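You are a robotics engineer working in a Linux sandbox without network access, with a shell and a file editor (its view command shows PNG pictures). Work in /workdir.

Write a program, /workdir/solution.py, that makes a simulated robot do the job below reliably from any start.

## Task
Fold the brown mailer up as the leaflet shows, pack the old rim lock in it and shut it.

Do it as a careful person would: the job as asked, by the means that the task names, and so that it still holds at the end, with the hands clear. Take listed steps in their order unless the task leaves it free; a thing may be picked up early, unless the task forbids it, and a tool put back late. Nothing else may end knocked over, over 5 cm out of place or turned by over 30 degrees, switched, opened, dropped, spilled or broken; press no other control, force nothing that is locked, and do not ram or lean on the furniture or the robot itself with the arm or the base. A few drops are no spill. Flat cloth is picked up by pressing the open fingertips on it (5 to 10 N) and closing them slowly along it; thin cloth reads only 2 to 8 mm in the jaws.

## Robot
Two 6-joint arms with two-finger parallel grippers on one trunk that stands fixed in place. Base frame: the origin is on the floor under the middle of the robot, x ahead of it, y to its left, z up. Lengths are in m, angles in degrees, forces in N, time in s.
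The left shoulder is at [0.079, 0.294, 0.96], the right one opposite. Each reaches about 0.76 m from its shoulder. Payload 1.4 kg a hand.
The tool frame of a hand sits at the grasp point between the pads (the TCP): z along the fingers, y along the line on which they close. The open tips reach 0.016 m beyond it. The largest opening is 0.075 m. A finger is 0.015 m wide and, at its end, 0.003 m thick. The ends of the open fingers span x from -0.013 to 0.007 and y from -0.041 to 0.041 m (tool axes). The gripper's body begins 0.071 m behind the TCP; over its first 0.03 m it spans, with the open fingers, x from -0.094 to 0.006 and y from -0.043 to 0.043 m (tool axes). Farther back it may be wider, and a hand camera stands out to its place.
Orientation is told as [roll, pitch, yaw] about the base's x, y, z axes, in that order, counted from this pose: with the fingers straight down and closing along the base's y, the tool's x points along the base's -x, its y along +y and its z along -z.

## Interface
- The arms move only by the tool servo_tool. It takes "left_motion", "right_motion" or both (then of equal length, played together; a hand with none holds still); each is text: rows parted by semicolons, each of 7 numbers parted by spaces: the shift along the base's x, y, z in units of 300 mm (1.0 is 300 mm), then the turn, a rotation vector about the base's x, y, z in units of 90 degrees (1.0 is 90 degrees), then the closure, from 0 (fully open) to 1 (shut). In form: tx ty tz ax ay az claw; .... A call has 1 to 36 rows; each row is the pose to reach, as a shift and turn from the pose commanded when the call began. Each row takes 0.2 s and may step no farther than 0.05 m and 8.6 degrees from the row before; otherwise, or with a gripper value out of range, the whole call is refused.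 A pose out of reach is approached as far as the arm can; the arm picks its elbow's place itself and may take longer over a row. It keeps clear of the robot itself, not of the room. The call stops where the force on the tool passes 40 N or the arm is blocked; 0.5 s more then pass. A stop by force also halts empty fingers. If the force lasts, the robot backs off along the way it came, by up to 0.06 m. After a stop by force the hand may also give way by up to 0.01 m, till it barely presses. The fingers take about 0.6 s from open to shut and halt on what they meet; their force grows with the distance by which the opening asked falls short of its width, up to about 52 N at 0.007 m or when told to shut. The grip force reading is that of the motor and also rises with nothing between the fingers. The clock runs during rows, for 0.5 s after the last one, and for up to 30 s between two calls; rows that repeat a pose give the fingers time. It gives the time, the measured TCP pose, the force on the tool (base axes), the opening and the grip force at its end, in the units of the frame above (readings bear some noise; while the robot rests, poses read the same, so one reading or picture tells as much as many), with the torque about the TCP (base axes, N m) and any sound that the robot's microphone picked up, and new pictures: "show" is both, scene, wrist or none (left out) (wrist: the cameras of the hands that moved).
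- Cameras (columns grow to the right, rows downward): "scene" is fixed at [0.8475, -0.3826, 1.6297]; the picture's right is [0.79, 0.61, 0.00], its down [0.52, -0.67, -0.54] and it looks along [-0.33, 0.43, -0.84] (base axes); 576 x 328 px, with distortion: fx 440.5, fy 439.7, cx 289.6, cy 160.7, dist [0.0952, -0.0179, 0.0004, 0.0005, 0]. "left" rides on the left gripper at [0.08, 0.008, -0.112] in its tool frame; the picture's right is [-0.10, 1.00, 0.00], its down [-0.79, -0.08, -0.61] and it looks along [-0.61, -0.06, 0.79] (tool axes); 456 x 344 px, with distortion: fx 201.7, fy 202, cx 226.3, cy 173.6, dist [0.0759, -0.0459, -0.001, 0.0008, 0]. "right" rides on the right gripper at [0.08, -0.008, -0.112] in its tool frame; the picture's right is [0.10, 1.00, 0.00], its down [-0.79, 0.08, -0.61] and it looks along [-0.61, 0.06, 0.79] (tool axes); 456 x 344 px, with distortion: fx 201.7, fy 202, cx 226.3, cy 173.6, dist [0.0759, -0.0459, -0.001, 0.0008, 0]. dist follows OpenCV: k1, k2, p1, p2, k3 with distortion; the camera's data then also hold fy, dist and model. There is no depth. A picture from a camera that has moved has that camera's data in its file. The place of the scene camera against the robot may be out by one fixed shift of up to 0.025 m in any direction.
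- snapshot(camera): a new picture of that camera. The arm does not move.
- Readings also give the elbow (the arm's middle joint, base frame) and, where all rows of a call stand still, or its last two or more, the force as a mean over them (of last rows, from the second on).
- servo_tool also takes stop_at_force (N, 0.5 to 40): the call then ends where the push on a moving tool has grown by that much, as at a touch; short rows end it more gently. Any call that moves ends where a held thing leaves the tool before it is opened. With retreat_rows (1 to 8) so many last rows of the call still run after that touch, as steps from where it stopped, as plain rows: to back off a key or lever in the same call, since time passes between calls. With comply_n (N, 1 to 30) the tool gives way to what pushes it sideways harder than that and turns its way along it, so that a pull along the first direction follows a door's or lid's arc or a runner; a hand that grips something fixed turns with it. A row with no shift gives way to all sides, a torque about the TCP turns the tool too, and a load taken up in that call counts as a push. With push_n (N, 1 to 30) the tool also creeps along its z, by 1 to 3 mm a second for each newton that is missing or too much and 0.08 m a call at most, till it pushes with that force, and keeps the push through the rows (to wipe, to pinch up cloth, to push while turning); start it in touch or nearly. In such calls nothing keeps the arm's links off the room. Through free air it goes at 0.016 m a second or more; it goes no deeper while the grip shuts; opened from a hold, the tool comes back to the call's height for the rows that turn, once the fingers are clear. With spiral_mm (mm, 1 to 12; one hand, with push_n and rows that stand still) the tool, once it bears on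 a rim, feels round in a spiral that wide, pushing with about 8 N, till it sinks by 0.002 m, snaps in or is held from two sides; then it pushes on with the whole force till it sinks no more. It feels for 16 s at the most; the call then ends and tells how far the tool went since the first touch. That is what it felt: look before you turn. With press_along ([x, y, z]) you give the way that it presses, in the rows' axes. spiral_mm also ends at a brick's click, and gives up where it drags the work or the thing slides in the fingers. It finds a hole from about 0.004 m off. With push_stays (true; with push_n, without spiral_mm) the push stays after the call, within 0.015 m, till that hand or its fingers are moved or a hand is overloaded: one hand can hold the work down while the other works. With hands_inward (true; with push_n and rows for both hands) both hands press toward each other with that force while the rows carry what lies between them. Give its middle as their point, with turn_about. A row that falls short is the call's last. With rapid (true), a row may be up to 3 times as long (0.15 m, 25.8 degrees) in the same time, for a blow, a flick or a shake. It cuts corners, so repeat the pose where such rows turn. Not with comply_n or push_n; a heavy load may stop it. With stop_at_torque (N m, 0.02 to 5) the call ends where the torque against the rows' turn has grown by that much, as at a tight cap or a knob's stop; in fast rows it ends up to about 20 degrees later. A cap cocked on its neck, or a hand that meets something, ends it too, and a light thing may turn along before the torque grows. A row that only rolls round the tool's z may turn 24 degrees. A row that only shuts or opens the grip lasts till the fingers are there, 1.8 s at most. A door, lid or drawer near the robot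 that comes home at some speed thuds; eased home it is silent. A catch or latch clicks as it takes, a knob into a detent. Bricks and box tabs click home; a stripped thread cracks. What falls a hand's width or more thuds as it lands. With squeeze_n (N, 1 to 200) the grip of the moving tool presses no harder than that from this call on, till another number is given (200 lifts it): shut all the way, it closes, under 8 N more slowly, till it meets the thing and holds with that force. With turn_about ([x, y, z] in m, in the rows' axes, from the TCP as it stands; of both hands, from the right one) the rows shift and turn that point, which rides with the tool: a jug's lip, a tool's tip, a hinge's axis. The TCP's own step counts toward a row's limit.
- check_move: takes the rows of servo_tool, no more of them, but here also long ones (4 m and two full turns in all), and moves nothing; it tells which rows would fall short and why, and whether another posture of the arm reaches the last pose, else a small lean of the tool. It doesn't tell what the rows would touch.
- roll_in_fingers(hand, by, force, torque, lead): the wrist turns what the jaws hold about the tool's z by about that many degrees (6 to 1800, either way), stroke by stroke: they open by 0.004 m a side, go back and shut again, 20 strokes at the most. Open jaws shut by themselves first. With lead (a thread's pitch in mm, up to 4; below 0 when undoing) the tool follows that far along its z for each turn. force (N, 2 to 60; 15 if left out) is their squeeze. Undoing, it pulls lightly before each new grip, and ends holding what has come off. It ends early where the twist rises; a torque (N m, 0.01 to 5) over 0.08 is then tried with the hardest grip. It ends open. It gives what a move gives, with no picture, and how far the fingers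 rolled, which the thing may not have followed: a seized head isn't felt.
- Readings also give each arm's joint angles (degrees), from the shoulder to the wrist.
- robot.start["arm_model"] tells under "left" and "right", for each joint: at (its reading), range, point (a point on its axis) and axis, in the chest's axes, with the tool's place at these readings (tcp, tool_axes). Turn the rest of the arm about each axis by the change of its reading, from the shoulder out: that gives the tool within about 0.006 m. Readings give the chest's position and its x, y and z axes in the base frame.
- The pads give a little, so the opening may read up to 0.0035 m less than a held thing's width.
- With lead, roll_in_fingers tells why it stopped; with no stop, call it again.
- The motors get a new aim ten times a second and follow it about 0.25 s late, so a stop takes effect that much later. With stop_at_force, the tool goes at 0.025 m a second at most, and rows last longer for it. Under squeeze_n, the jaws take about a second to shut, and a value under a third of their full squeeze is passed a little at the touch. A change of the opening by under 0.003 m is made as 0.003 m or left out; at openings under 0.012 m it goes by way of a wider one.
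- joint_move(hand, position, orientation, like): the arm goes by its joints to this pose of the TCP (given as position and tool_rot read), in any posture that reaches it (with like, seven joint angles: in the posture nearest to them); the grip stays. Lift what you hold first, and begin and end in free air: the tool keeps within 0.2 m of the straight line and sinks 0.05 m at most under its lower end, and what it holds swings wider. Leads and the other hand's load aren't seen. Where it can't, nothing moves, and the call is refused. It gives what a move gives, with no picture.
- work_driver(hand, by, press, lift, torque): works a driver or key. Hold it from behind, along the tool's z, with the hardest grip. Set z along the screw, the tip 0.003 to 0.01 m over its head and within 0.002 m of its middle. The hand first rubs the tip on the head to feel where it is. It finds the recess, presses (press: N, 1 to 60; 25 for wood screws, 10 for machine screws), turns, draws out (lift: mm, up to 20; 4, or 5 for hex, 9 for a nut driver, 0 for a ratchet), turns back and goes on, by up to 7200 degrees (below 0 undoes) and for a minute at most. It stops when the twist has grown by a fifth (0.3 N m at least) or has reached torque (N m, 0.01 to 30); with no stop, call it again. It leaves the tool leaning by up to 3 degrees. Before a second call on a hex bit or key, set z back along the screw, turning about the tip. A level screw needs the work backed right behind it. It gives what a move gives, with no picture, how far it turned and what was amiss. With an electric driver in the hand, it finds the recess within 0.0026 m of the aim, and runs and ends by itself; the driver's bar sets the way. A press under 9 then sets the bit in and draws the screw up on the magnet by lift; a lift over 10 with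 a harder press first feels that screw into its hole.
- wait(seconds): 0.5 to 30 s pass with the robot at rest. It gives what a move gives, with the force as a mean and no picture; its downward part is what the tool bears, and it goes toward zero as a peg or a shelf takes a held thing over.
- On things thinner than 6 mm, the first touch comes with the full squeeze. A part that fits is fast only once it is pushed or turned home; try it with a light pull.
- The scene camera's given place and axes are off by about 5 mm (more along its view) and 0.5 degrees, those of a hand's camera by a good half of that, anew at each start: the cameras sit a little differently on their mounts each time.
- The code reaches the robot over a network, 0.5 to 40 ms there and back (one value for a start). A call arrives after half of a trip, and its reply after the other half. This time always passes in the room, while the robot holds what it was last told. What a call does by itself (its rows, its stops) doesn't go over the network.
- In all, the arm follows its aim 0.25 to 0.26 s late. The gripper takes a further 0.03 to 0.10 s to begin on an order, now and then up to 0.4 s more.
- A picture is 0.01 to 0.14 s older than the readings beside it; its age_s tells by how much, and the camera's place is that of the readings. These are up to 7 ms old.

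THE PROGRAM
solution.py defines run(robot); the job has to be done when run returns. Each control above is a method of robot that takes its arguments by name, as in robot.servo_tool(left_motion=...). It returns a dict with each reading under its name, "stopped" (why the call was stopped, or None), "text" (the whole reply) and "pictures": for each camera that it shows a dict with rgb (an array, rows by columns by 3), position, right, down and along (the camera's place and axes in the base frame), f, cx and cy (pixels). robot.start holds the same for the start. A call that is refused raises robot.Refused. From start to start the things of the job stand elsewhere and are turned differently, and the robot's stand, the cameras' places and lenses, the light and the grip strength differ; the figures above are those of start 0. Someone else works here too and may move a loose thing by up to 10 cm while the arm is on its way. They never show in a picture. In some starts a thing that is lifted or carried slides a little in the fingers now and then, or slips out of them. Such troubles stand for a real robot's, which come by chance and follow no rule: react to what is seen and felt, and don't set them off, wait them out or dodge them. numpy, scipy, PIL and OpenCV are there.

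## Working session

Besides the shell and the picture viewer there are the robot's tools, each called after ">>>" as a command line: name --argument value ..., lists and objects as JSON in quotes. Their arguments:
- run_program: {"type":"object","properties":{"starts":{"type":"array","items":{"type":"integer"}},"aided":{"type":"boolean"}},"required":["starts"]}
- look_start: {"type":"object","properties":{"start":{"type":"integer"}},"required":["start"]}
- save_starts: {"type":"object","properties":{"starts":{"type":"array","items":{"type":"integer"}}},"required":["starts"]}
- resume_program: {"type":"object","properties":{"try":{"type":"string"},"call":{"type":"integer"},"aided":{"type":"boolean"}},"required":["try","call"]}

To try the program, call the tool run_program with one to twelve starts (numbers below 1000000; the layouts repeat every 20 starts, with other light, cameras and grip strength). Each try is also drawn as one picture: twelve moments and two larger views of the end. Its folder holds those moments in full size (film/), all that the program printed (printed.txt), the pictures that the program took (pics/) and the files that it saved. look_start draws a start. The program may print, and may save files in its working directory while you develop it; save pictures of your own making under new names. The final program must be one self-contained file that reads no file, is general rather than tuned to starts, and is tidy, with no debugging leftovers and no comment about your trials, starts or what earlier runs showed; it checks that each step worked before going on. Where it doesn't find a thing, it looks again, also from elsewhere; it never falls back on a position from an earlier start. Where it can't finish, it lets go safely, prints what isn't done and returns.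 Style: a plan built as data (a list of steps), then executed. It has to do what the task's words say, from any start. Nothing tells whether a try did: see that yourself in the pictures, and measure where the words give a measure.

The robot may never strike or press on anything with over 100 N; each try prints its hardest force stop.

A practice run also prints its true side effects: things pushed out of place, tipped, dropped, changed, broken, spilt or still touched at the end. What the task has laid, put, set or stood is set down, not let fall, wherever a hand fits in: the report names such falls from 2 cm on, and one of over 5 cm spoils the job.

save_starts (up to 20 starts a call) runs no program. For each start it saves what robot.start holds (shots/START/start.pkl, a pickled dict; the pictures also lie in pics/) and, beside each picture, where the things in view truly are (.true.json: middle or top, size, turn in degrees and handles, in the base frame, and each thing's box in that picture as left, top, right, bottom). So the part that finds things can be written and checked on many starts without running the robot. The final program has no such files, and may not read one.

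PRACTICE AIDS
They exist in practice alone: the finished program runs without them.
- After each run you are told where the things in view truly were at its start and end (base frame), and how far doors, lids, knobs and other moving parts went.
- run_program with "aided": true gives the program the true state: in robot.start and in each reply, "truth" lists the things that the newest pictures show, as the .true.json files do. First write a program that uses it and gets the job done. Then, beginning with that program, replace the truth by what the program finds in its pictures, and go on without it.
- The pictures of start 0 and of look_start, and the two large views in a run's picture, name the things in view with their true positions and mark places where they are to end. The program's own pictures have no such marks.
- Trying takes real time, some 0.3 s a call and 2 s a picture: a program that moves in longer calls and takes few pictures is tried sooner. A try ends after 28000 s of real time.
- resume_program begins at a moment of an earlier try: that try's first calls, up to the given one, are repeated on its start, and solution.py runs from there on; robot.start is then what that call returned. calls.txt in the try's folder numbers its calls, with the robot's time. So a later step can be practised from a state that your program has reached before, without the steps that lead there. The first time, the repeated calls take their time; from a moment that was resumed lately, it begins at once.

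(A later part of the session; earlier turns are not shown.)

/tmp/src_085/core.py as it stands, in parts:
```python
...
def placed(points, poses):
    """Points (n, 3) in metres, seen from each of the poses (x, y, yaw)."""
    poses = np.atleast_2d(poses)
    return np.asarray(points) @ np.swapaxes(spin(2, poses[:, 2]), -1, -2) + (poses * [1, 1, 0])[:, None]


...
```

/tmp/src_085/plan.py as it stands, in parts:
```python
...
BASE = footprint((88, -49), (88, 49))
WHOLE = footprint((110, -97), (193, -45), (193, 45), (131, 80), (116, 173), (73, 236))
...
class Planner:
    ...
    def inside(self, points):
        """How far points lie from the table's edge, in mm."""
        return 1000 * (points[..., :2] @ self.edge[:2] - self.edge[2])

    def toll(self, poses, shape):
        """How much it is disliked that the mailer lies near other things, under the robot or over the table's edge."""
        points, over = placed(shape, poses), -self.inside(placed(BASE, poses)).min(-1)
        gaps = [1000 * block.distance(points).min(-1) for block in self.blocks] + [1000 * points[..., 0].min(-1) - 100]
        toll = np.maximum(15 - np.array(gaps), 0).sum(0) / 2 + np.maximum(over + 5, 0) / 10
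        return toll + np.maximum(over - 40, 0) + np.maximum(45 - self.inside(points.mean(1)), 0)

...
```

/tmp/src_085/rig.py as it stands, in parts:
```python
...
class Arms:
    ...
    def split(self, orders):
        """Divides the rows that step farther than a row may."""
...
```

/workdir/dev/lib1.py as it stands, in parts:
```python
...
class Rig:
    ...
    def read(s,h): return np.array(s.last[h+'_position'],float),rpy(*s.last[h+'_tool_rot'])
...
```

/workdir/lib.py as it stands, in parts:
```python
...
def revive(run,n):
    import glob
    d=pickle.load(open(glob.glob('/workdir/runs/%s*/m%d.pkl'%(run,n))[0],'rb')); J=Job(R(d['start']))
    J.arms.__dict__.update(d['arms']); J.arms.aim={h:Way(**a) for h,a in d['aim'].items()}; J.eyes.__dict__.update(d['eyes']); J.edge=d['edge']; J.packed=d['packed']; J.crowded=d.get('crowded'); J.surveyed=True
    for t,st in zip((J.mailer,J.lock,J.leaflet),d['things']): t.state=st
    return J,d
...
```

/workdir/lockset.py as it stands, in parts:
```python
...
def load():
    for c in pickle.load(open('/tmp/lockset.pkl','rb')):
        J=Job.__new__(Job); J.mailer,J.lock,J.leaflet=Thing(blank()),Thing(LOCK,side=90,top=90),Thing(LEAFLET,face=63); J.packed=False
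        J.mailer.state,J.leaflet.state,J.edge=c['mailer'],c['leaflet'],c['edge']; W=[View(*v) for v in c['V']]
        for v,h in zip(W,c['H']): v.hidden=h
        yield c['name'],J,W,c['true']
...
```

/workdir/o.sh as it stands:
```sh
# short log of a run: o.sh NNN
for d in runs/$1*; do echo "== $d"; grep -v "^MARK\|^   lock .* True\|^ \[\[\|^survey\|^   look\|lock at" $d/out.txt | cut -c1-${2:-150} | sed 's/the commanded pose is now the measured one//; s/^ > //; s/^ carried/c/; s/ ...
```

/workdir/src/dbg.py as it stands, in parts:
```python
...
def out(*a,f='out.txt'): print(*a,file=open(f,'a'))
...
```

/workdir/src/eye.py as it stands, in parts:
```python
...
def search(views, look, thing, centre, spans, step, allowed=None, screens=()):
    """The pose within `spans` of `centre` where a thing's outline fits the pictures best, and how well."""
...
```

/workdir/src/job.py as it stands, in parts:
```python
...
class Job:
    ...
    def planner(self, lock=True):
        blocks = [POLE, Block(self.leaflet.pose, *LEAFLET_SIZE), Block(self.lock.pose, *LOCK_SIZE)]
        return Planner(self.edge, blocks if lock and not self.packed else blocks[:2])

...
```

>>> run_program --starts '[34,26,28,30,33,36]' --aided true

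```text
start 34: the program ran to its end; ended at 1245 s after 800 calls; force stops 0; side effects: none; picture: runs/088_start34/film.png
truly, at the start (base frame, m): brown mailer middle [0.35, 0.228, 0.741], turned -24.0 degrees; old rim lock middle [0.609, -0.003, 0.75], turned -24.0 degrees; brown mailer inside top [0.351, 0.232, 0.743], turned -24.0 degrees; brown mailer left outer wall middle [0.247, 0.274, 0.741], turned to -0.0 degrees (shut 90.0, open 0.0); brown mailer left wall top middle [0.222, 0.286, 0.741], turned to -0.0 degrees (shut 90.0, open 0.0); brown mailer left back ear middle [0.282, 0.338, 0.741], turned to 0.0 degrees (shut 90.0, open 0.0); brown mailer left inner wall middle [0.198, 0.296, 0.741], turned to 0.0 degrees (shut 90.0, open 0.0); brown mailer left front ear middle [0.223, 0.206, 0.741], turned to -0.0 degrees (shut 90.0, open 0.0); brown mailer back wall middle [0.38, 0.296, 0.741], turned to -0.0 degrees (shut 90.0, open 0.0); brown mailer left lid wing middle [0.324, 0.4, 0.741], turned to 0.0 degrees (shut 90.0, open 0.0); brown mailer front wall middle [0.32, 0.162, 0.741], turned to 0.0 degrees (shut 90.0, open 0.0); brown mailer lid middle [0.409, 0.361, 0.741], turned to -0.0 degrees (shut 90.0, open 0.0); brown mailer tuck flap middle [0.437, 0.423, 0.741], turned to -0.0 degrees (shut 90.0, open 0.0); brown mailer right back ear middle [0.476, 0.251, 0.741], turned to 0.0 degrees (shut 90.0, open 0.0); brown mailer right outer wall middle [0.452, 0.182, 0.741], turned to -0.0 degrees (shut 90.0, open 0.0); brown mailer right lid wing middle [0.495, 0.323, 0.741], turned to 0.0 degrees (shut 90.0, open 0.0)
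truly, at the end (base frame, m): brown mailer middle [0.337, 0.201, 0.741], turned 149.0 degrees; brown mailer inside top [0.335, 0.197, 0.743], turned 149.0 degrees; brown mailer right wall top middle [0.264, 0.244, 0.79], turned to 84.7 degrees (shut 90.0, open 0.0); brown mailer right lid wing middle [0.272, 0.239, 0.77], turned to 94.0 degrees (shut 90.0, open 0.0); brown mailer right inner wall middle [0.267, 0.243, 0.767], turned to 94.4 degrees (shut 90.0, open 0.0); brown mailer right outer wall middle [0.261, 0.246, 0.766], turned to 89.4 degrees (shut 90.0, open 0.0); brown mailer lid middle [0.337, 0.2, 0.787], turned to 91.5 degrees (shut 90.0, open 0.0); brown mailer front wall middle [0.362, 0.243, 0.765], turned to 89.2 degrees (shut 90.0, open 0.0); brown mailer tuck flap middle [0.361, 0.241, 0.764], turned to 87.9 degrees (shut 90.0, open 0.0); brown mailer back wall middle [0.312, 0.159, 0.766], turned to 91.3 degrees (shut 90.0, open 0.0); brown mailer left wall top middle [0.41, 0.157, 0.789], turned to 90.8 degrees (shut 90.0, open 0.0); brown mailer left lid wing middle [0.402, 0.161, 0.77], turned to 93.7 degrees (shut 90.0, open 0.0); brown mailer left inner wall middle [0.407, 0.159, 0.766], turned to 88.4 degrees (shut 90.0, open 0.0); brown mailer left outer wall middle [0.413, 0.155, 0.766], turned to 89.4 degrees (shut 90.0, open 0.0); mailer leaflet middle [0.554, 0.511, 0.873], turned -60.0 degrees
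truly, parts that move: brown mailer left outer wall turns from 90 (shut) to 0 (open) degrees: -0 at the start, -0.2 to 90.1 on the way, 89.4 at the end; brown mailer left wall top turns from 90 (shut) to 0 (open) degrees: -0 at the start, -0 to 95.5 on the way, 90.8 at the end; brown mailer left back ear turns from 90 (shut) to 0 (open) degrees: 0 at the start, -78.4 to 141.6 on the way, 89.4 at the end; brown mailer left inner wall turns from 90 (shut) to 0 (open) degrees: 0 at the start, 0 to 111.5 on the way, 88.4 at the end; brown mailer left front ear turns from 90 (shut) to 0 (open) degrees: -0 at the start, -0 to 153.1 on the way, 89.4 at the end; brown mailer back wall turns from 90 (shut) to 0 (open) degrees: -0 at the start, -0 to 160.6 on the way, 91.3 at the end; brown mailer left lid wing turns from 90 (shut) to 0 (open) degrees: 0 at the start, -0.1 to 158 on the way, 93.7 at the end; brown mailer front wall turns from 90 (shut) to 0 (open) degrees: 0 at the start, 0 to 120.9 on the way, 89.2 at the end
fold the left back ear in: the card did not give way
fold the left back ear in: the card did not give way

start 26: the program ran to its end; ended at 1046 s after 707 calls; force stops 0; side effects: none; picture: runs/088_start26/film.png
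truly, at the start (base frame, m): brown mailer middle [0.44, 0.061, 0.741], turned -20.0 degrees; old rim lock middle [0.625, -0.109, 0.75], turned -138.0 degrees; brown mailer inside top [0.441, 0.065, 0.743], turned -20.0 degrees; brown mailer left inner wall middle [0.283, 0.118, 0.741], turned to 0.0 degrees (shut 90.0, open 0.0); brown mailer left wall top middle [0.308, 0.109, 0.741], turned to -0.0 degrees (shut 90.0, open 0.0); brown mailer left outer wall middle [0.334, 0.1, 0.741], turned to -0.0 degrees (shut 90.0, open 0.0); brown mailer left back ear middle [0.365, 0.165, 0.741], turned to 0.0 degrees (shut 90.0, open 0.0); brown mailer left front ear middle [0.315, 0.03, 0.741], turned to -0.0 degrees (shut 90.0, open 0.0); brown mailer left lid wing middle [0.401, 0.231, 0.741], turned to 0.0 degrees (shut 90.0, open 0.0); brown mailer back wall middle [0.465, 0.131, 0.741], turned to -0.0 degrees (shut 90.0, open 0.0); brown mailer lid middle [0.489, 0.198, 0.741], turned to -0.0 degrees (shut 90.0, open 0.0); brown mailer front wall middle [0.415, -0.007, 0.741], turned to 0.0 degrees (shut 90.0, open 0.0); brown mailer tuck flap middle [0.513, 0.262, 0.741], turned to -0.0 degrees (shut 90.0, open 0.0); brown mailer right front ear middle [0.515, -0.043, 0.741], turned to -0.0 degrees (shut 90.0, open 0.0); brown mailer right back ear middle [0.564, 0.093, 0.741], turned to 0.0 degrees (shut 90.0, open 0.0); brown mailer right outer wall middle [0.546, 0.023, 0.741], turned to -0.0 degrees (shut 90.0, open 0.0)
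truly, at the end (base frame, m): brown mailer middle [0.461, 0.085, 0.741], turned 85.0 degrees; old rim lock middle [0.46, 0.085, 0.753], turned 83.0 degrees; brown mailer inside top [0.457, 0.086, 0.743], turned 85.0 degrees; brown mailer tuck flap middle [0.398, 0.091, 0.905], turned to 0.8 degrees (shut 90.0, open 0.0); brown mailer right lid wing middle [0.414, 0.184, 0.838], turned to -0.1 degrees (shut 90.0, open 0.0); brown mailer lid middle [0.406, 0.09, 0.837], turned to -8.2 degrees (shut 90.0, open 0.0); brown mailer left lid wing middle [0.401, -0.004, 0.838], turned to 9.1 degrees (shut 90.0, open 0.0); brown mailer right wall top middle [0.468, 0.17, 0.79], turned to 88.7 degrees (shut 90.0, open 0.0); brown mailer right inner wall middle [0.468, 0.166, 0.766], turned to 90.4 degrees (shut 90.0, open 0.0); brown mailer right outer wall middle [0.468, 0.174, 0.766], turned to 89.4 degrees (shut 90.0, open 0.0); brown mailer back wall middle [0.412, 0.09, 0.766], turned to 91.0 degrees (shut 90.0, open 0.0); brown mailer left wall top middle [0.453, 0.0, 0.79], turned to 88.5 degrees (shut 90.0, open 0.0); brown mailer front wall middle [0.51, 0.081, 0.765], turned to 89.9 degrees (shut 90.0, open 0.0); brown mailer left outer wall middle [0.453, -0.003, 0.766], turned to 89.4 degrees (shut 90.0, open 0.0); brown mailer left inner wall middle [0.454, 0.004, 0.766], turned to 90.7 degrees (shut 90.0, open 0.0); mailer leaflet middle [0.564, 0.433, 0.873], turned -35.0 degrees
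truly, parts that move: brown mailer left inner wall turns from 90 (shut) to 0 (open) degrees: 0 at the start, 0 to 111.6 on the way, 90.7 at the end; brown mailer left wall top turns from 90 (shut) to 0 (open) degrees: -0 at the start, -0 to 95.6 on the way, 88.5 at the end; brown mailer left outer wall turns from 90 (shut) to 0 (open) degrees: -0 at the start, -0 to 90.1 on the way, 89.4 at the end; brown mailer left back ear turns from 90 (shut) to 0 (open) degrees: 0 at the start, -77.9 to 141.7 on the way, 89.4 at the end; brown mailer left front ear turns from 90 (shut) to 0 (open) degrees: -0 at the start, -0 to 150.3 on the way, 89.4 at the end; brown mailer left lid wing turns from 90 (shut) to 0 (open) degrees: 0 at the start, -1.6 to 11.9 on the way, 9.1 at the end; brown mailer back wall turns from 90 (shut) to 0 (open) degrees: -0 at the start, -0 to 160.5 on the way, 91 at the end; brown mailer lid turns from 90 (shut) to 0 (open) degrees: -0 at the start, -44.6 to 3.8 on the way, -8.2 at the end
fold the left back ear in: the card did not give way

start 28: the program ran to its end; ended at 1029 s after 749 calls; force stops 0; side effects: none; picture: runs/088_start28/film.png
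truly, at the start (base frame, m): brown mailer middle [0.247, 0.28, 0.741], turned -25.0 degrees; old rim lock middle [0.545, 0.376, 0.75], turned -109.0 degrees; brown mailer inside top [0.248, 0.284, 0.743], turned -25.0 degrees; brown mailer back wall middle [0.278, 0.347, 0.741], turned to -0.0 degrees (shut 90.0, open 0.0); brown mailer left back ear middle [0.182, 0.391, 0.741], turned to 0.0 degrees (shut 90.0, open 0.0); brown mailer lid middle [0.309, 0.412, 0.741], turned to -0.0 degrees (shut 90.0, open 0.0); brown mailer left outer wall middle [0.145, 0.328, 0.741], turned to -0.0 degrees (shut 90.0, open 0.0); brown mailer left lid wing middle [0.224, 0.453, 0.741], turned to 0.0 degrees (shut 90.0, open 0.0); brown mailer left wall top middle [0.12, 0.34, 0.741], turned to -0.0 degrees (shut 90.0, open 0.0); brown mailer front wall middle [0.216, 0.214, 0.741], turned to 0.0 degrees (shut 90.0, open 0.0); brown mailer left inner wall middle [0.096, 0.351, 0.741], turned to 0.0 degrees (shut 90.0, open 0.0); brown mailer right back ear middle [0.373, 0.3, 0.741], turned to 0.0 degrees (shut 90.0, open 0.0); brown mailer left front ear middle [0.12, 0.26, 0.741], turned to -0.0 degrees (shut 90.0, open 0.0); brown mailer tuck flap middle [0.338, 0.473, 0.741], turned to -0.0 degrees (shut 90.0, open 0.0); brown mailer right lid wing middle [0.394, 0.373, 0.741], turned to 0.0 degrees (shut 90.0, open 0.0); brown mailer right outer wall middle [0.349, 0.232, 0.741], turned to -0.0 degrees (shut 90.0, open 0.0)
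truly, at the end (base frame, m): brown mailer middle [0.369, 0.258, 0.741], turned 90.0 degrees; old rim lock middle [0.369, 0.254, 0.753], turned -91.0 degrees; brown mailer inside top [0.365, 0.258, 0.743], turned 90.0 degrees; brown mailer tuck flap middle [0.306, 0.258, 0.905], turned to 1.0 degrees (shut 90.0, open 0.0); brown mailer right lid wing middle [0.313, 0.352, 0.838], turned to -1.1 degrees (shut 90.0, open 0.0); brown mailer lid middle [0.314, 0.258, 0.837], turned to -8.4 degrees (shut 90.0, open 0.0); brown mailer left lid wing middle [0.317, 0.164, 0.838], turned to 7.6 degrees (shut 90.0, open 0.0); brown mailer right wall top middle [0.369, 0.344, 0.789], turned to 93.3 degrees (shut 90.0, open 0.0); brown mailer back wall middle [0.32, 0.258, 0.766], turned to 91.1 degrees (shut 90.0, open 0.0); brown mailer left wall top middle [0.37, 0.173, 0.789], turned to 92.8 degrees (shut 90.0, open 0.0); brown mailer right inner wall middle [0.369, 0.34, 0.766], turned to 85.8 degrees (shut 90.0, open 0.0); brown mailer right outer wall middle [0.368, 0.347, 0.766], turned to 89.4 degrees (shut 90.0, open 0.0); brown mailer left outer wall middle [0.37, 0.17, 0.766], turned to 89.4 degrees (shut 90.0, open 0.0); brown mailer left inner wall middle [0.37, 0.177, 0.766], turned to 86.4 degrees (shut 90.0, open 0.0); brown mailer front wall middle [0.418, 0.259, 0.765], turned to 90.2 degrees (shut 90.0, open 0.0); mailer leaflet middle [0.391, 0.672, 0.873], turned -17.0 degrees
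truly, parts that move: brown mailer back wall turns from 90 (shut) to 0 (open) degrees: -0 at the start, -0 to 161.1 on the way, 91.1 at the end; brown mailer left back ear turns from 90 (shut) to 0 (open) degrees: 0 at the start, -78.9 to 148.8 on the way, 89.4 at the end; brown mailer lid turns from 90 (shut) to 0 (open) degrees: -0 at the start, -44.2 to 3.6 on the way, -8.4 at the end; brown mailer left outer wall turns from 90 (shut) to 0 (open) degrees: -0 at the start, -0 to 90.1 on the way, 89.4 at the end; brown mailer left lid wing turns from 90 (shut) to 0 (open) degrees: 0 at the start, -1.2 to 26.3 on the way, 7.6 at the end; brown mailer left wall top turns from 90 (shut) to 0 (open) degrees: -0 at the start, -1 to 98.5 on the way, 92.8 at the end; brown mailer front wall turns from 90 (shut) to 0 (open) degrees: 0 at the start, 0 to 114.2 on the way, 90.2 at the end; brown mailer left inner wall turns from 90 (shut) to 0 (open) degrees: 0 at the start, -1.1 to 112.6 on the way, 86.4 at the end
raise the back wall: stopped in row 5 (left hand): the arm was blocked (forearm on something outside); the commanded pose is now the measured one

start 30: the program ran to its end; ended at 1117 s after 740 calls; force stops 0; side effects: none; picture: runs/088_start30/film.png
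truly, at the start (base frame, m): brown mailer middle [0.361, 0.056, 0.741], turned -31.0 degrees; old rim lock middle [0.535, -0.128, 0.75], turned 63.0 degrees; brown mailer inside top [0.363, 0.059, 0.743], turned -31.0 degrees; brown mailer left outer wall middle [0.265, 0.113, 0.741], turned to -0.0 degrees (shut 90.0, open 0.0); brown mailer left wall top middle [0.241, 0.127, 0.741], turned to -0.0 degrees (shut 90.0, open 0.0); brown mailer left inner wall middle [0.218, 0.141, 0.741], turned to 0.0 degrees (shut 90.0, open 0.0); brown mailer left front ear middle [0.233, 0.048, 0.741], turned to -0.0 degrees (shut 90.0, open 0.0); brown mailer left back ear middle [0.307, 0.172, 0.741], turned to 0.0 degrees (shut 90.0, open 0.0); brown mailer front wall middle [0.324, -0.007, 0.741], turned to 0.0 degrees (shut 90.0, open 0.0); brown mailer back wall middle [0.399, 0.119, 0.741], turned to -0.0 degrees (shut 90.0, open 0.0); brown mailer left lid wing middle [0.355, 0.23, 0.741], turned to 0.0 degrees (shut 90.0, open 0.0); brown mailer lid middle [0.436, 0.181, 0.741], turned to -0.0 degrees (shut 90.0, open 0.0); brown mailer right outer wall middle [0.458, -0.001, 0.741], turned to -0.0 degrees (shut 90.0, open 0.0); brown mailer right front ear middle [0.416, -0.06, 0.741], turned to -0.0 degrees (shut 90.0, open 0.0); brown mailer right back ear middle [0.489, 0.064, 0.741], turned to 0.0 degrees (shut 90.0, open 0.0); brown mailer tuck flap middle [0.471, 0.24, 0.741], turned to -0.0 degrees (shut 90.0, open 0.0)
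truly, at the end (base frame, m): brown mailer middle [0.354, 0.062, 0.741], turned -111.0 degrees; brown mailer inside top [0.358, 0.061, 0.743], turned -111.0 degrees; brown mailer left wall top middle [0.385, 0.142, 0.789], turned to 93.9 degrees (shut 90.0, open 0.0); brown mailer left lid wing middle [0.382, 0.133, 0.77], turned to 92.5 degrees (shut 90.0, open 0.0); brown mailer left outer wall middle [0.386, 0.145, 0.766], turned to 89.4 degrees (shut 90.0, open 0.0); brown mailer left inner wall middle [0.383, 0.138, 0.766], turned to 85.3 degrees (shut 90.0, open 0.0); brown mailer lid middle [0.355, 0.062, 0.787], turned to 91.5 degrees (shut 90.0, open 0.0); brown mailer front wall middle [0.308, 0.08, 0.765], turned to 89.2 degrees (shut 90.0, open 0.0); brown mailer tuck flap middle [0.31, 0.079, 0.764], turned to 87.9 degrees (shut 90.0, open 0.0); brown mailer right wall top middle [0.323, -0.017, 0.79], turned to 87.1 degrees (shut 90.0, open 0.0); brown mailer back wall middle [0.4, 0.045, 0.766], turned to 91.3 degrees (shut 90.0, open 0.0); brown mailer right outer wall middle [0.322, -0.02, 0.766], turned to 89.4 degrees (shut 90.0, open 0.0); brown mailer right lid wing middle [0.326, -0.01, 0.77], turned to 88.6 degrees (shut 90.0, open 0.0); brown mailer right inner wall middle [0.325, -0.014, 0.767], turned to 92.0 degrees (shut 90.0, open 0.0); mailer leaflet middle [0.513, 0.375, 0.873], turned -41.0 degrees
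truly, parts that move: brown mailer left outer wall turns from 90 (shut) to 0 (open) degrees: -0 at the start, -0 to 90.1 on the way, 89.4 at the end; brown mailer left wall top turns from 90 (shut) to 0 (open) degrees: -0 at the start, -1.1 to 98.3 on the way, 93.9 at the end; brown mailer left inner wall turns from 90 (shut) to 0 (open) degrees: 0 at the start, -1.1 to 112 on the way, 85.3 at the end; brown mailer left front ear turns from 90 (shut) to 0 (open) degrees: -0 at the start, -0 to 148.8 on the way, 89.4 at the end; brown mailer left back ear turns from 90 (shut) to 0 (open) degrees: 0 at the start, -77.7 to 148.9 on the way, 89.4 at the end; brown mailer front wall turns from 90 (shut) to 0 (open) degrees: 0 at the start, 0 to 116.7 on the way, 89.2 at the end; brown mailer back wall turns from 90 (shut) to 0 (open) degrees: -0 at the start, -0 to 160.4 on the way, 91.3 at the end; brown mailer left lid wing turns from 90 (shut) to 0 (open) degrees: 0 at the start, 0 to 159 on the way, 92.5 at the end

start 33: the program ran to its end; ended at 1138 s after 720 calls; force stops 0; side effects: none; picture: runs/088_start33/film.png
truly, at the start (base frame, m): brown mailer middle [0.495, 0.178, 0.741], turned -104.0 degrees; old rim lock middle [0.537, -0.188, 0.75], turned -57.0 degrees; brown mailer inside top [0.499, 0.177, 0.743], turned -104.0 degrees; brown mailer front wall middle [0.424, 0.196, 0.741], turned to 0.0 degrees (shut 90.0, open 0.0); brown mailer left front ear middle [0.451, 0.298, 0.741], turned to -0.0 degrees (shut 90.0, open 0.0); brown mailer right front ear middle [0.4, 0.093, 0.741], turned to -0.0 degrees (shut 90.0, open 0.0); brown mailer left outer wall middle [0.522, 0.287, 0.741], turned to -0.0 degrees (shut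 90.0, open 0.0); brown mailer right outer wall middle [0.468, 0.069, 0.741], turned to -0.0 degrees (shut 90.0, open 0.0); brown mailer left wall top middle [0.529, 0.314, 0.741], turned to -0.0 degrees (shut 90.0, open 0.0); brown mailer right wall top middle [0.461, 0.042, 0.741], turned to 0.0 degrees (shut 90.0, open 0.0); brown mailer left inner wall middle [0.535, 0.34, 0.741], turned to 0.0 degrees (shut 90.0, open 0.0); brown mailer right inner wall middle [0.455, 0.017, 0.741], turned to 0.0 degrees (shut 90.0, open 0.0); brown mailer back wall middle [0.567, 0.16, 0.741], turned to -0.0 degrees (shut 90.0, open 0.0); brown mailer left back ear middle [0.591, 0.264, 0.741], turned to 0.0 degrees (shut 90.0, open 0.0); brown mailer right back ear middle [0.54, 0.058, 0.741], turned to 0.0 degrees (shut 90.0, open 0.0); brown mailer lid middle [0.636, 0.143, 0.741], turned to -0.0 degrees (shut 90.0, open 0.0)
truly, at the end (base frame, m): brown mailer middle [0.367, 0.17, 0.741], turned -124.0 degrees; brown mailer inside top [0.37, 0.168, 0.743], turned -124.0 degrees; brown mailer right wall top middle [0.32, 0.099, 0.789], turned to 92.7 degrees (shut 90.0, open 0.0); brown mailer lid middle [0.367, 0.17, 0.787], turned to 91.5 degrees (shut 90.0, open 0.0); brown mailer right lid wing middle [0.324, 0.105, 0.77], turned to 88.6 degrees (shut 90.0, open 0.0); brown mailer right inner wall middle [0.322, 0.102, 0.766], turned to 86.4 degrees (shut 90.0, open 0.0); brown mailer right outer wall middle [0.318, 0.096, 0.766], turned to 89.4 degrees (shut 90.0, open 0.0); brown mailer front wall middle [0.325, 0.197, 0.765], turned to 89.2 degrees (shut 90.0, open 0.0); brown mailer tuck flap middle [0.328, 0.196, 0.764], turned to 88.0 degrees (shut 90.0, open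 0.0); brown mailer left wall top middle [0.414, 0.241, 0.789], turned to 93.1 degrees (shut 90.0, open 0.0); brown mailer back wall middle [0.408, 0.143, 0.766], turned to 91.3 degrees (shut 90.0, open 0.0); brown mailer left lid wing middle [0.41, 0.234, 0.77], turned to 88.7 degrees (shut 90.0, open 0.0); brown mailer left inner wall middle [0.412, 0.237, 0.766], turned to 86.0 degrees (shut 90.0, open 0.0); brown mailer left outer wall middle [0.416, 0.243, 0.766], turned to 89.4 degrees (shut 90.0, open 0.0)
truly, parts that move: brown mailer front wall turns from 90 (shut) to 0 (open) degrees: 0 at the start, 0 to 91.4 on the way, 89.2 at the end; brown mailer left front ear turns from 90 (shut) to 0 (open) degrees: -0 at the start, -0 to 144.1 on the way, 89.4 at the end; brown mailer right front ear turns from 90 (shut) to 0 (open) degrees: -0 at the start, -0 to 153.1 on the way, 89.4 at the end; brown mailer left outer wall turns from 90 (shut) to 0 (open) degrees: -0 at the start, -0 to 90 on the way, 89.4 at the end; brown mailer right outer wall turns from 90 (shut) to 0 (open) degrees: -0 at the start, -0 to 90 on the way, 89.4 at the end; brown mailer left wall top turns from 90 (shut) to 0 (open) degrees: -0 at the start, -0 to 98.2 on the way, 93.1 at the end; brown mailer right wall top turns from 90 (shut) to 0 (open) degrees: 0 at the start, 0 to 96.6 on the way, 92.7 at the end; brown mailer left inner wall turns from 90 (shut) to 0 (open) degrees: 0 at the start, 0 to 111 on the way, 86 at the end

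start 36: the program ran to its end; ended at 370 s after 165 calls; force stops 0; side effects: lock mailer on the floor; picture: runs/088_start36/film.png
truly, at the start (base frame, m): brown mailer middle [0.291, 0.155, 0.741], turned -48.0 degrees; old rim lock middle [0.563, 0.015, 0.75], turned 61.0 degrees; brown mailer inside top [0.294, 0.157, 0.743], turned -48.0 degrees; brown mailer left lid wing middle [0.338, 0.322, 0.741], turned to 0.0 degrees (shut 90.0, open 0.0); brown mailer left back ear middle [0.275, 0.282, 0.741], turned to 0.0 degrees (shut 90.0, open 0.0); brown mailer lid middle [0.4, 0.251, 0.741], turned to -0.0 degrees (shut 90.0, open 0.0); brown mailer tuck flap middle [0.451, 0.297, 0.741], turned to -0.0 degrees (shut 90.0, open 0.0); brown mailer back wall middle [0.346, 0.204, 0.741], turned to -0.0 degrees (shut 90.0, open 0.0); brown mailer left outer wall middle [0.217, 0.239, 0.741], turned to -0.0 degrees (shut 90.0, open 0.0); brown mailer left wall top middle [0.198, 0.259, 0.741], turned to -0.0 degrees (shut 90.0, open 0.0); brown mailer left inner wall middle [0.181, 0.279, 0.741], turned to 0.0 degrees (shut 90.0, open 0.0); mailer leaflet middle [0.549, 0.473, 0.873], turned -29.0 degrees; brown mailer right lid wing middle [0.463, 0.182, 0.741], turned to 0.0 degrees (shut 90.0, open 0.0); brown mailer left front ear middle [0.167, 0.186, 0.741], turned to -0.0 degrees (shut 90.0, open 0.0); brown mailer right back ear middle [0.416, 0.123, 0.741], turned to 0.0 degrees (shut 90.0, open 0.0); brown mailer front wall middle [0.237, 0.106, 0.741], turned to 0.0 degrees (shut 90.0, open 0.0)
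truly, at the end (base frame, m): brown mailer middle [0.587, -0.377, 0.002], turned 90.0 degrees; old rim lock middle [0.418, 0.224, 0.75], turned 43.0 degrees; brown mailer inside top [0.583, -0.377, 0.003], turned 90.0 degrees
truly, parts that move: brown mailer left lid wing turns from 90 (shut) to 0 (open) degrees: 0 at the start, 0 to 0.7 on the way, 0.7 at the end; brown mailer left back ear turns from 90 (shut) to 0 (open) degrees: 0 at the start, 0 to 0.7 on the way, 0.7 at the end; brown mailer lid turns from 90 (shut) to 0 (open) degrees: -0 at the start, -2.9 to -0 on the way, -1.5 at the end; brown mailer tuck flap turns from 90 (shut) to 0 (open) degrees: -0 at the start, -0 to 0.2 on the way, 0.2 at the end; brown mailer back wall turns from 90 (shut) to 0 (open) degrees: -0 at the start, -10.5 to -0 on the way, -1.5 at the end; brown mailer left outer wall turns from 90 (shut) to 0 (open) degrees: -0 at the start, -0.2 to -0 on the way, -0.2 at the end; brown mailer left wall top turns from 90 (shut) to 0 (open) degrees: -0 at the start, -0 to -0 on the way, 0 at the end; brown mailer left inner wall turns from 90 (shut) to 0 (open) degrees: 0 at the start, 0 to 0 on the way, 0 at the end
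break the back crease: the lock may be in the way
break the back crease: no place to work within reach
raise the front wall: no place to work within reach
raise the front wall: no place to work within reach
raise the front wall: no place to work within reach
raise the front wall: no place to work within reach
raise the front wall: no place to work within reach
```

```bash
cd /workdir; bash o.sh 088 170
```

```text
== runs/088_start26
c left(0 0 3) 4 to(399 12 -20) miss(-7 -3 -2); crease: right m25 23/3; front wall: right m23 23/3; back wall: left m25 18/0; c left(25 -54 15) 8 to(451 37 -98) miss(-13 -1 0); left front ear: left m25 0/4; left back ear: left m25 3/4; TROUBLE 228 the card did not give way; left back ear: left m25 3/4; right back ear: right m25 5/0; right front ear: right m9 6/9; left wall: left m25 0/13; 335 click; right wall: right m18 4/10; 368 click; pack the lock: right m25 7/6; seat (0 1 12)-2; c left(25 -50 31) 16 to(470 82 85) miss(-8 4 0); left wing: right m25 0/3; seat (-1 1 12)-2; left wing: right m25 0/3; seat (0 1 12)-2; left wing: right m25 0/3; seat (-1 1 12)-2; left wing: right m25 0/3; seat (0 1 12)-2; left wing: right m25 0/3; END t1046 real1467 ['left wing in', 'fold the right wing in'] li-8 tu1 lw9 rw-0; 
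== runs/088_start28
c left(0 160 3)+right(0 0 3) 1 to(262 280 -25) miss(-5 2 -1); c left(0 160 3)+right(0 0 3) 7 to(334 228 3) miss(-22 -8 -8); crease: right m25 0/3; front wall: right m24 0/3; back wall: left m13 6/2; 161 stopped in row 5 (left hand): the arm was blocked (forearm on something outside);  the comm; TROUBLE 161 stopped in row 5 (left hand): the arm was blocked (forearm on something outside);  ; back wall: left m13 6/2; c left(45 -54 15) 12 to(415 247 -79) miss(1 1 0); right front ear: right m25 0/0; right back ear: right m25 3/0; left back ear: left m24 5/8; left front ear: left m17 7/8; right wall: right m18 2/1; 374 click; left wall: left m25 4/8; 410 click; c left(45 -54 15) 15 to(365 250 91) miss(3 7 -1); pack the lock: left m25 0/0; seat (-4 0 12)179; left wing: right m25 0/3; seat (-5 0 12)178; left wing: right m25 0/3; seat (-4 0 12)178; left wing: right m25 0/3; seat (-4 0 12)178; left wing: right m25 0/3; seat (-4 0 12)179; left wing: right m25 0/3; END t1029 real1511 ['left wing in', 'fold the right wing in'] li-8 tu1 lw8 rw-1; 
== runs/088_start30
c left(0 0 3) 7 to(304 -54 -30) miss(15 8 1); c left(0 160 3)+right(120 0 3) 1 to(305 -49 -18) miss(8 5 -2); c left(0 160 3)+right(120 0 3) 2 to(305 -66 -35) miss(12 -9 -1); crease: right m14 3/3; front wall: right m20 13/3; c left(25 -54 15) 11 to(334 4 10) miss(10 3 -1); back wall: left m25 20/0; c right(25 -54 15) 7 to(336 5 114) miss(11 2 0); left back ear: right m25 1/4; left front ear: right m20 3/4; c left(25 -54 15) 3 to(351 20 68) miss(9 -3 0); right back ear: left m25 1/0; right front ear: left m14 3/0; c left(25 -54 15) 17 to(412 11 -98) miss(10 -2 1); left wall: left m20 3/13; 432 click; c left(25 -54 15) 5 to(386 -63 -83) miss(5 -5 0); right wall: right m25 1/10; 485 click; c left(25 -54 15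) 6 to(351 61 -83) miss(3 -6 0); pack the lock: right m25 1/0; seat (-6 3 12)179; right wing: right m21 5/6; seat (-6 3 12)178; c left(25 -50 31) 2 to(348 58 -112) miss(11 2 0); left wing: left m25 3/4; tuck flap: right m25 5/0; seat (-5 0 12)178; shut the lid: right m21 7/None; press the lid home: left m25 16/None; END t1118 real1493 [] ; 
== runs/088_start33
lock 24 False cov0.00 (-10 10 -1); lock 27 False cov0.00 (-10 10 -1); c left(-120 0 3)+right(120 0 3) 2 to(465 183 -87) miss(18 0 -2); c left(0 160 3)+right(120 0 3) 2 to(475 171 -69) miss(13 11 -3); c left(0 160 3)+right(120 0 3) 6 to(430 114 -56) miss(5 4 0); c left(0 0 3) 2 to(377 134 -55) miss(10 -2 -3); crease: right m13 39/3; front wall: right m12 39/3; front wall: right m10 36/3; c left(25 -54 15) 8 to(461 145 11) miss(4 3 -1); back wall: left m23 6/6; left front ear: right m17 1/9; lock 337 False cov0.00 (-8 6 1); c left(25 -54 15) 9 to(405 164 -92) miss(21 -5 1); right back ear: right m25 3/0; right front ear: right m25 5/17; left back ear: left m25 3/5; left wall: left m25 0/13; 450 click; right wall: right m25 3/10; 483 click; lock 505 False cov0.00 (-8 6 1); lock 505 False cov0.00 (-8 6 1); pack the lock: right m25 9/8; seat (-11 -1 12)179; c left(25 -50 31) 5 to(367 165 -121) miss(4 -1 -1); left wing: left m25 5/4; seat (-10 -1 12)179; right wing: right m16 5/8; tuck flap: right m24 7/0; seat (-10 -2 12)179; shut the lid: right m25 7/None; press the lid home: left m25 0/None; END t1138 real1545 [] ; 
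== runs/088_start34
c left(0 160 3)+right(120 0 3) 4 to(322 168 -35) miss(3 -7 -3); c left(0 160 3)+right(120 0 3) 2 to(322 152 -20) miss(7 17 0); c left(-120 0 3)+right(120 0 3) 4 to(351 130 -44) miss(13 0 -6); c left(0 160 3)+right(120 0 3) 2 to(339 128 -34) miss(6 13 2); c left(0 0 3) 5 to(341 13 -32) miss(11 -11 5); crease: right m25 3/3; front wall: right m25 3/3; back wall: left m25 18/2; c left(25 -54 15) 10 to(448 51 -85) miss(-1 5 1); right front ear: right m25 0/0; left back ear: left m25 3/4; TROUBLE 343 the card did not give way; right back ear: right m25 3/0; TROUBLE 375 the card did not give way; right back ear: right m25 3/0; left back ear: left m11 5/4; c left(25 -54 15) 2 to(446 43 -98) miss(-1 7 1); left front ear: left m25 0/4; left wall: left m25 0/13; 503 click; right wall: right m25 4/10; 536 click; c right(45 -54 15) 12 to(311 193 -113) miss(4 1 1); pack the lock: left m25 6/6; shifted by -10; seat (2 3 12)1; left wing: left m25 3/4; seat (3 -4 12)3; right wing: right m24 5/3; c left(-25 -50 31) 6 to(323 189 -206) miss(10 1 1); tuck flap: left m25 4/0; seat (4 -3 12)4; shut the lid: left m25 4/None; 770 stopped in row 1 (left hand): the held thing left the tool;  the commanded pose is now the ; 775 stopped in row 1 (left hand): the held thing left the tool;  the commanded pose is now the ; 781 stopped in row 1 (left hand): the held thing left the tool;  the commanded pose is now the ; press the lid home: left m25 0/None; END t1245 real1659 [] ; 
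== runs/088_start36
c left(0 160 3)+right(120 0 3) 5 to(299 50 -46) miss(7 -15 -1); 85 thud, thud; c left(0 160 3)+right(120 0 3) 6 to(307 -76 -31) miss(280 -301 121); TROUBLE 92 the lock may be in the way; TROUBLE 126 no place to work within reach; TROUBLE 131 no place to work within reach; TROUBLE 139 no place to work within reach; TROUBLE 147 no place to work within reach; TROUBLE 155 no place to work within reach; TROUBLE 163 no place to work within reach; END t370 real493 ['front wall', 'raise the back wall'] fr0 ba-2 li-2 tu0 lfe-0 lbe1 lo-0 lt0 li0 lw1 rfe0 rbe0 ro0 rt0 ri0 rw0; 
```

```bash
cd /workdir; grep MARK runs/088_start26/out.txt | tail -8 | tr '\n' ' '; grep MARK runs/088_start36/out.txt | head -4| tr '\n' ' '; echo; cat tr.sh; awk '/MARK 4[0-9][0-9] t[0-9]* stage 8/{f=1} f' runs/088_start26/trace.txt | head -75 | tail -58 | cut -c1-140
```

```text
MARK 314 t543 stage 5 MARK 348 t602 stage 5 MARK 381 t652 stage 7 MARK 411 t685 stage 8 MARK 483 t789 stage 8 MARK 539 t854 stage 8 MARK 595 t918 stage 8 MARK 651 t982 stage 8 MARK 0 t0 stage 0 MARK 23 t45 stage 1 MARK 94 t182 stage 0 MARK 120 t211 stage 1 
# tr.sh run from to [grep]
awk -v a=$2 -v b=$3 '/^  [0-9]+ t/ && $1>=a && $1<=b' runs/$1*/trace.txt | grep -e "${4:-.}" | sed 's/ t[0-9]* box/ /; s/^  //' | awk '{b=$2 $3 $4; if(b==p){$2="";$3="";$4=""}; p=b; print}' | tr -s ' ' | cut -c1-150
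  427 t723 box(462 86 85) |l(70 15 270) e(2 -1 1) w75 
   look 430 err(0 -11 0) cov0.99 
 carried left(25 -50 31) 16 to(470 82 85) miss(-8 4 0)
 > fold the left wing in: right m25 opt 0/3
  431 t730 box(462 86 85) |l(25 85 211) e(0 -2 0) w75 
   look 434 err(0 -10 0) cov0.98 
  435 t733 box(462 86 85) |l(26 61 124) e(0 0 -2) w75 
  436 t734 box(462 86 85) |l(27 42 125) e(1 2 -1) w75 li=-17
  437 t737 box(461 86 85) |l(26 39 125) e(1 1 -1) w2 ba=91 li=-1 tu=1
  438 t738 box(461 86 85) |l(27 38 125) e(1 0 -1) w2 
  439 t743 box(461 86 85) |r(-142 98 165) e(-1 1 -1) w0 
   look 442 err(1 -11 0) cov0.98 
  443 t746 box(461 86 85) |r(-91 98 106) e(0 1 0) w0 
  444 t748 box(462 86 85) |r(-115 18 110) e(-8 -21 4) w0 |l(26 42 124) e(1 3 -2) w2 lw=11
  445 t749 box(462 86 85) |r(-108 20 115) e(0 -20 9) w0 
  446 t749 box(462 86 85) |r(-108 24 113) e(0 -16 7) w0 lw=9
  447 t750 box(462 86 85) |r(-108 24 113) e(-1 -15 7) w0 
  448 t751 box(462 86 85) |r(-109 26 111) e(-1 -14 5) w0 
  449 t752 box(462 86 85) |r(-96 10 117) e(5 -11 11) w0 |l(25 41 125) e(-1 2 -1) w2 
  450 t753 box(462 86 85) |r(-98 14 113) e(4 -7 7) w0 
  451 t753 box(462 86 85) |r(-99 15 111) e(3 -6 5) w0 
  452 t754 box(462 86 85) |r(-99 16 111) e(2 -5 5) w0 
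  453 t755 box(462 86 85) |r(-99 16 111) e(2 -5 5) w0 
  454 t756 box(462 86 85) |r(-80 13 112) e(10 2 6) w0 |l(24 40 125) e(-1 1 -1) w2 
  455 t757 box(462 86 85) |r(-82 13 110) e(8 2 4) w0 
  456 t757 box(462 86 85) |r(-84 12 107) e(5 2 1) w0 
  457 t758 box(462 86 85) |r(-85 11 108) e(5 0 2) w0 
  458 t759 box(462 86 85) |r(-84 9 109) e(5 -2 3) w0 
  459 t760 box(462 86 85) |r(-64 17 110) e(9 9 4) w0 |l(24 40 125) e(-1 1 -1) w2 
  460 t760 box(462 86 85) |r(-66 14 108) e(7 6 2) w0 
  461 t761 box(462 86 85) |r(-67 12 108) e(6 4 2) w0 
  462 t762 box(462 86 85) |r(-67 12 108) e(6 4 2) w0 
  463 t763 box(462 86 85) |r(-66 11 110) e(7 3 4) w0 
  464 t764 box(462 86 85) |r(-53 20 109) e(9 10 3) w0 |l(24 39 125) e(-1 0 -1) w2 lw=6
  465 t764 box(462 86 85) |r(-55 18 108) e(7 8 2) w0 
  466 t765 box(462 86 85) |r(-54 17 108) e(8 6 2) w0 
  467 t766 box(462 86 85) |r(-54 17 109) e(8 6 3) w0 
  468 t767 box(462 86 85) |r(-54 17 109) e(8 6 3) w0 
  469 t768 box(462 86 85) |r(-47 21 110) e(7 5 4) w0 |l(24 39 125) e(-1 0 -1) w2 lw=3
  470 t768 box(462 86 85) |r(-47 21 110) e(7 5 4) w0 
  471 t769 box(462 86 85) |r(-48 20 109) e(6 4 3) w0 
  472 t770 box(462 86 85) |r(-48 19 109) e(6 4 3) w0 
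  473 t770 box(462 86 85) |r(-48 19 109) e(6 4 3) w0 
  474 t777 box(462 86 85) |r(-48 19 109) e(6 4 3) w0 
  475 t780 box(462 86 85) |r(-143 12 190) e(-1 2 -1) w0 |l(26 39 125) e(1 0 -1) w2 lw=8
   stroke miss 7
  476 t783 box(462 86 85) |r(-123 115 210) e(0 0 1) w75 
  477 t784 box(462 86 85) |l(26 38 125) e(0 0 1) w2 
  478 t785 box(462 86 85) |l(26 39 124) e(0 0 -1) w75 li=-8
  479 t786 box(462 86 85) |l(27 86 211) e(2 -1 0) w75 
  480 t789 box(462 86 85) |l(77 64 259) e(1 -1 -2) w75 
   look 483 err(2 -10 0) cov0.99 
MARK 483 t789 stage 8
  seat (-1 1 12)-2
   look 486 err(2 -10 0) cov0.99 
 > fold the left wing in: right m25 opt 0/3
  487 t796 box(462 86 85) |l(27 87 210) e(0 -1 -1) w75 
   look 490 err(1 -9 0) cov0.99 
```

```bash
cd /workdir; head -3 runs/088_start36/out.txt | cut -c1-200; bash tr.sh 088_start36 30 92 | cut -c1-170
```

```text
MARK 0 t0 stage 0
   lock 3 True cov0.59 (-9 -11 -1)
    4 lock at (563 15 750) 61.0
32 (291 155 -48) |l(-8 158 14) e(0 -1 -1) w0 
33 |l(-9 155 -2) e(-2 -4 -5) w0
34 |r(116 1 92) e(0 -1 -1) w0
38 |r(116 2 14) e(0 -1 -1) w0
39 |r(115 1 5) e(0 -1 2) w0
40 (306 37 -47) |l(6 139 -1) e(-1 -2 -4) w0 |r(134 -10 3) e(1 5 0) w0 
41 |l(7 139 -1) e(-1 -2 -4) w0
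42 (306 36 -47) |l(6 139 -1) e(-1 -3 -4) w0 
43 |l(7 139 -1) e(0 -3 -4) w0
44 |l(7 139 0) e(0 -3 -3) w0
45 |l(7 139 0) e(0 -3 -3) w0
46 |r(134 -10 3) e(2 5 0) w0
47 (306 35 -47) |r(133 -9 3) e(2 5 0) w0 
48 |r(133 -10 3) e(2 4 0) w0
49 |r(133 -10 3) e(2 4 0) w0
50 |r(133 -10 3) e(2 4 0) w0
51 |l(6 140 0) e(-1 1 0) w0 |r(132 -7 3) e(-1 3 0) w0
52 |l(5 143 93) e(-2 0 0) w0 |r(131 -15 93) e(0 -1 0) w0
53 |l(-79 113 217) e(2 0 0) w75
54 |r(97 -106 241) e(-1 0 2) w75
61 |l(-4 162 93) e(0 0 0) w0
65 |l(-5 160 16) e(1 0 1) w0
66 |l(-9 157 -2) e(-3 -3 -5) w0
67 |r(119 2 92) e(2 -2 -1) w0
71 |r(121 1 13) e(2 -2 -2) w0
72 |r(121 1 3) e(3 -2 0) w0
73 (298 -65 -36) |l(-10 127 1) e(-6 6 -2) w0 |r(145 -20 -9) e(-7 -15 -12) w0 ba=-10 tilt=11
74 |l(-10 127 1) e(-6 6 -2) w0
75 (297 -68 -36) |l(-9 128 1) e(-4 4 -2) w0 
76 |l(-9 127 1) e(-4 3 -2) w0
77 (297 -69 -36) |l(-8 127 1) e(-3 2 -2) w0 
78 (297 -70 -36) |r(146 -22 -10) e(-4 -22 -13) w0 
79 |r(146 -21 -9) e(-4 -21 -12) w0
80 |r(146 -21 -10) e(-4 -21 -13) w0
81 |r(146 -21 -9) e(-4 -21 -12) w0
82 |r(146 -21 -9) e(-4 -22 -12) w0
83 |l(-10 129 3) e(-1 2 2) w0 |r(146 -22 -9) e(0 -1 0) w0 ba=-7 li=-3
84 (281 -89 -39) |l(-13 151 93) e(0 1 0) w0 |r(148 34 93) e(-2 0 0) w0 ba=-2 tilt=59
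85 (587 -377 90) |l(438 285 210) e(1 2 -2) w75 tilt=0
86 |r(189 332 257) e(0 1 0) w75
```

View /workdir/runs/088_start36/film.png

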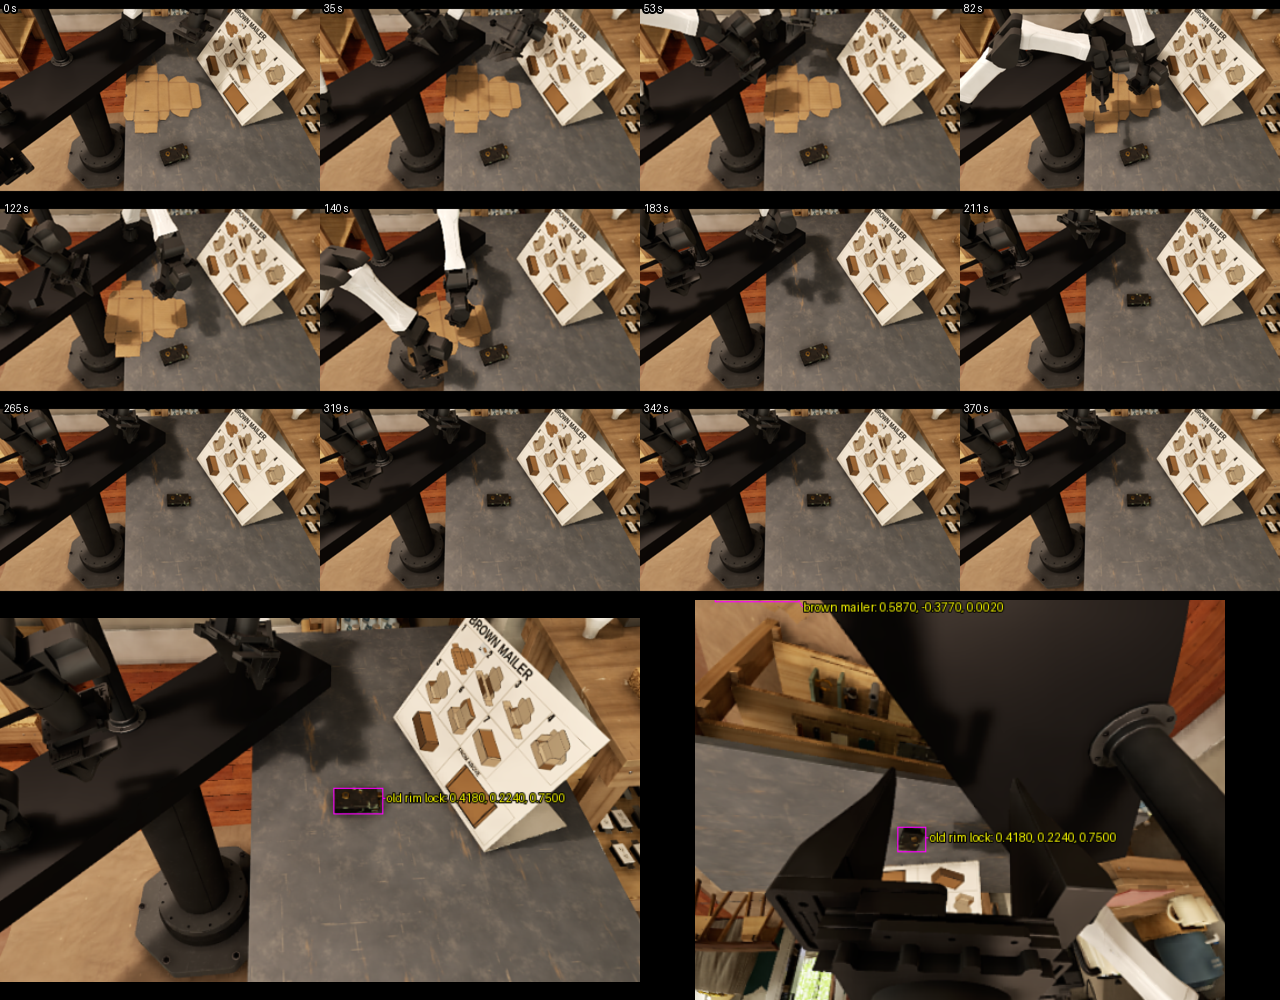

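```bash
cd /workdir; grep -A1 ^survey runs/088_start36/out.txt; cat > a_.py <<'E'
from lib import *
LAY=pickle.load(open('layouts.pkl','rb'))
np.set_printoptions(precision=3)
print(LAY[16])
J,d=revive('088_start36',23); P=J.planner()
for p in [(0.291,0.155,-48),(.299,.05,-46),(.306,.035,-47),(.307,-.076,-31),(.298,-.065,-36)]:
    p=np.array([p]); print(p,P.inside(placed(BASE,p)).min(),P.inside(placed([(0,0,0)],p)),P.inside(placed(WHOLE,p).mean(1)),P.toll(p,WHOLE))
import glob
for f in sorted(glob.glob('runs/0[78]*/out.txt')):
    t=open(f).read(); m=re.search(r'survey t\d+ \[(.*?)\]',t)
    if m:
        e=np.array(m[1].split(),float); n=int(f.split('start')[1].split('/')[0]); L=LAY[n%20][0]
        print(f[5:16],'%.0f'%np.degrees(np.arctan2(e[1],e[0])),'%.0f'%np.degrees(np.arctan2(L[1],L[0])),e[2],'%.3f'%L[2],end=' | ')
E
python a_.py; ls runs/088_start36/looks | head -20
```

```text
(array([0.716, 0.698, 0.215]), array([  0.54 ,   0.471, -29.8  ]))
[[  0.291   0.155 -48.   ]] 237.74061887149094 [[295.59]] [348.608] [0.]
[[  0.299   0.05  -46.   ]] 168.05049644310262 [[222.988]] [276.207] [0.]
[[  0.306   0.035 -47.   ]] 160.13709854097846 [[216.539]] [269.665] [0.]
[[  0.307  -0.076 -31.   ]] 69.82633416947337 [[134.792]] [187.453] [0.]
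[[  0.298  -0.065 -36.   ]] 78.9206883797834 [[136.931]] [190.183] [0.]
072_start0/ 45 45 0.223 0.228 | 072_start2/ 90 90 0.125 0.123 | 072_start3/ 45 44 0.123 0.126 | 072_start9/ 90 90 0.117 0.121 | 0003L.jpg
0008.jpg
0013.jpg
0018.jpg
0023.jpg
0023L.jpg
0026L.jpg
0031.jpg
0037.jpg
0057.jpg
0060L.jpg
0064.jpg
0070.jpg
0089.jpg
0092L.jpg
0097L.jpg
0105L.jpg
0119L.jpg
0123.jpg
0126L.jpg
```

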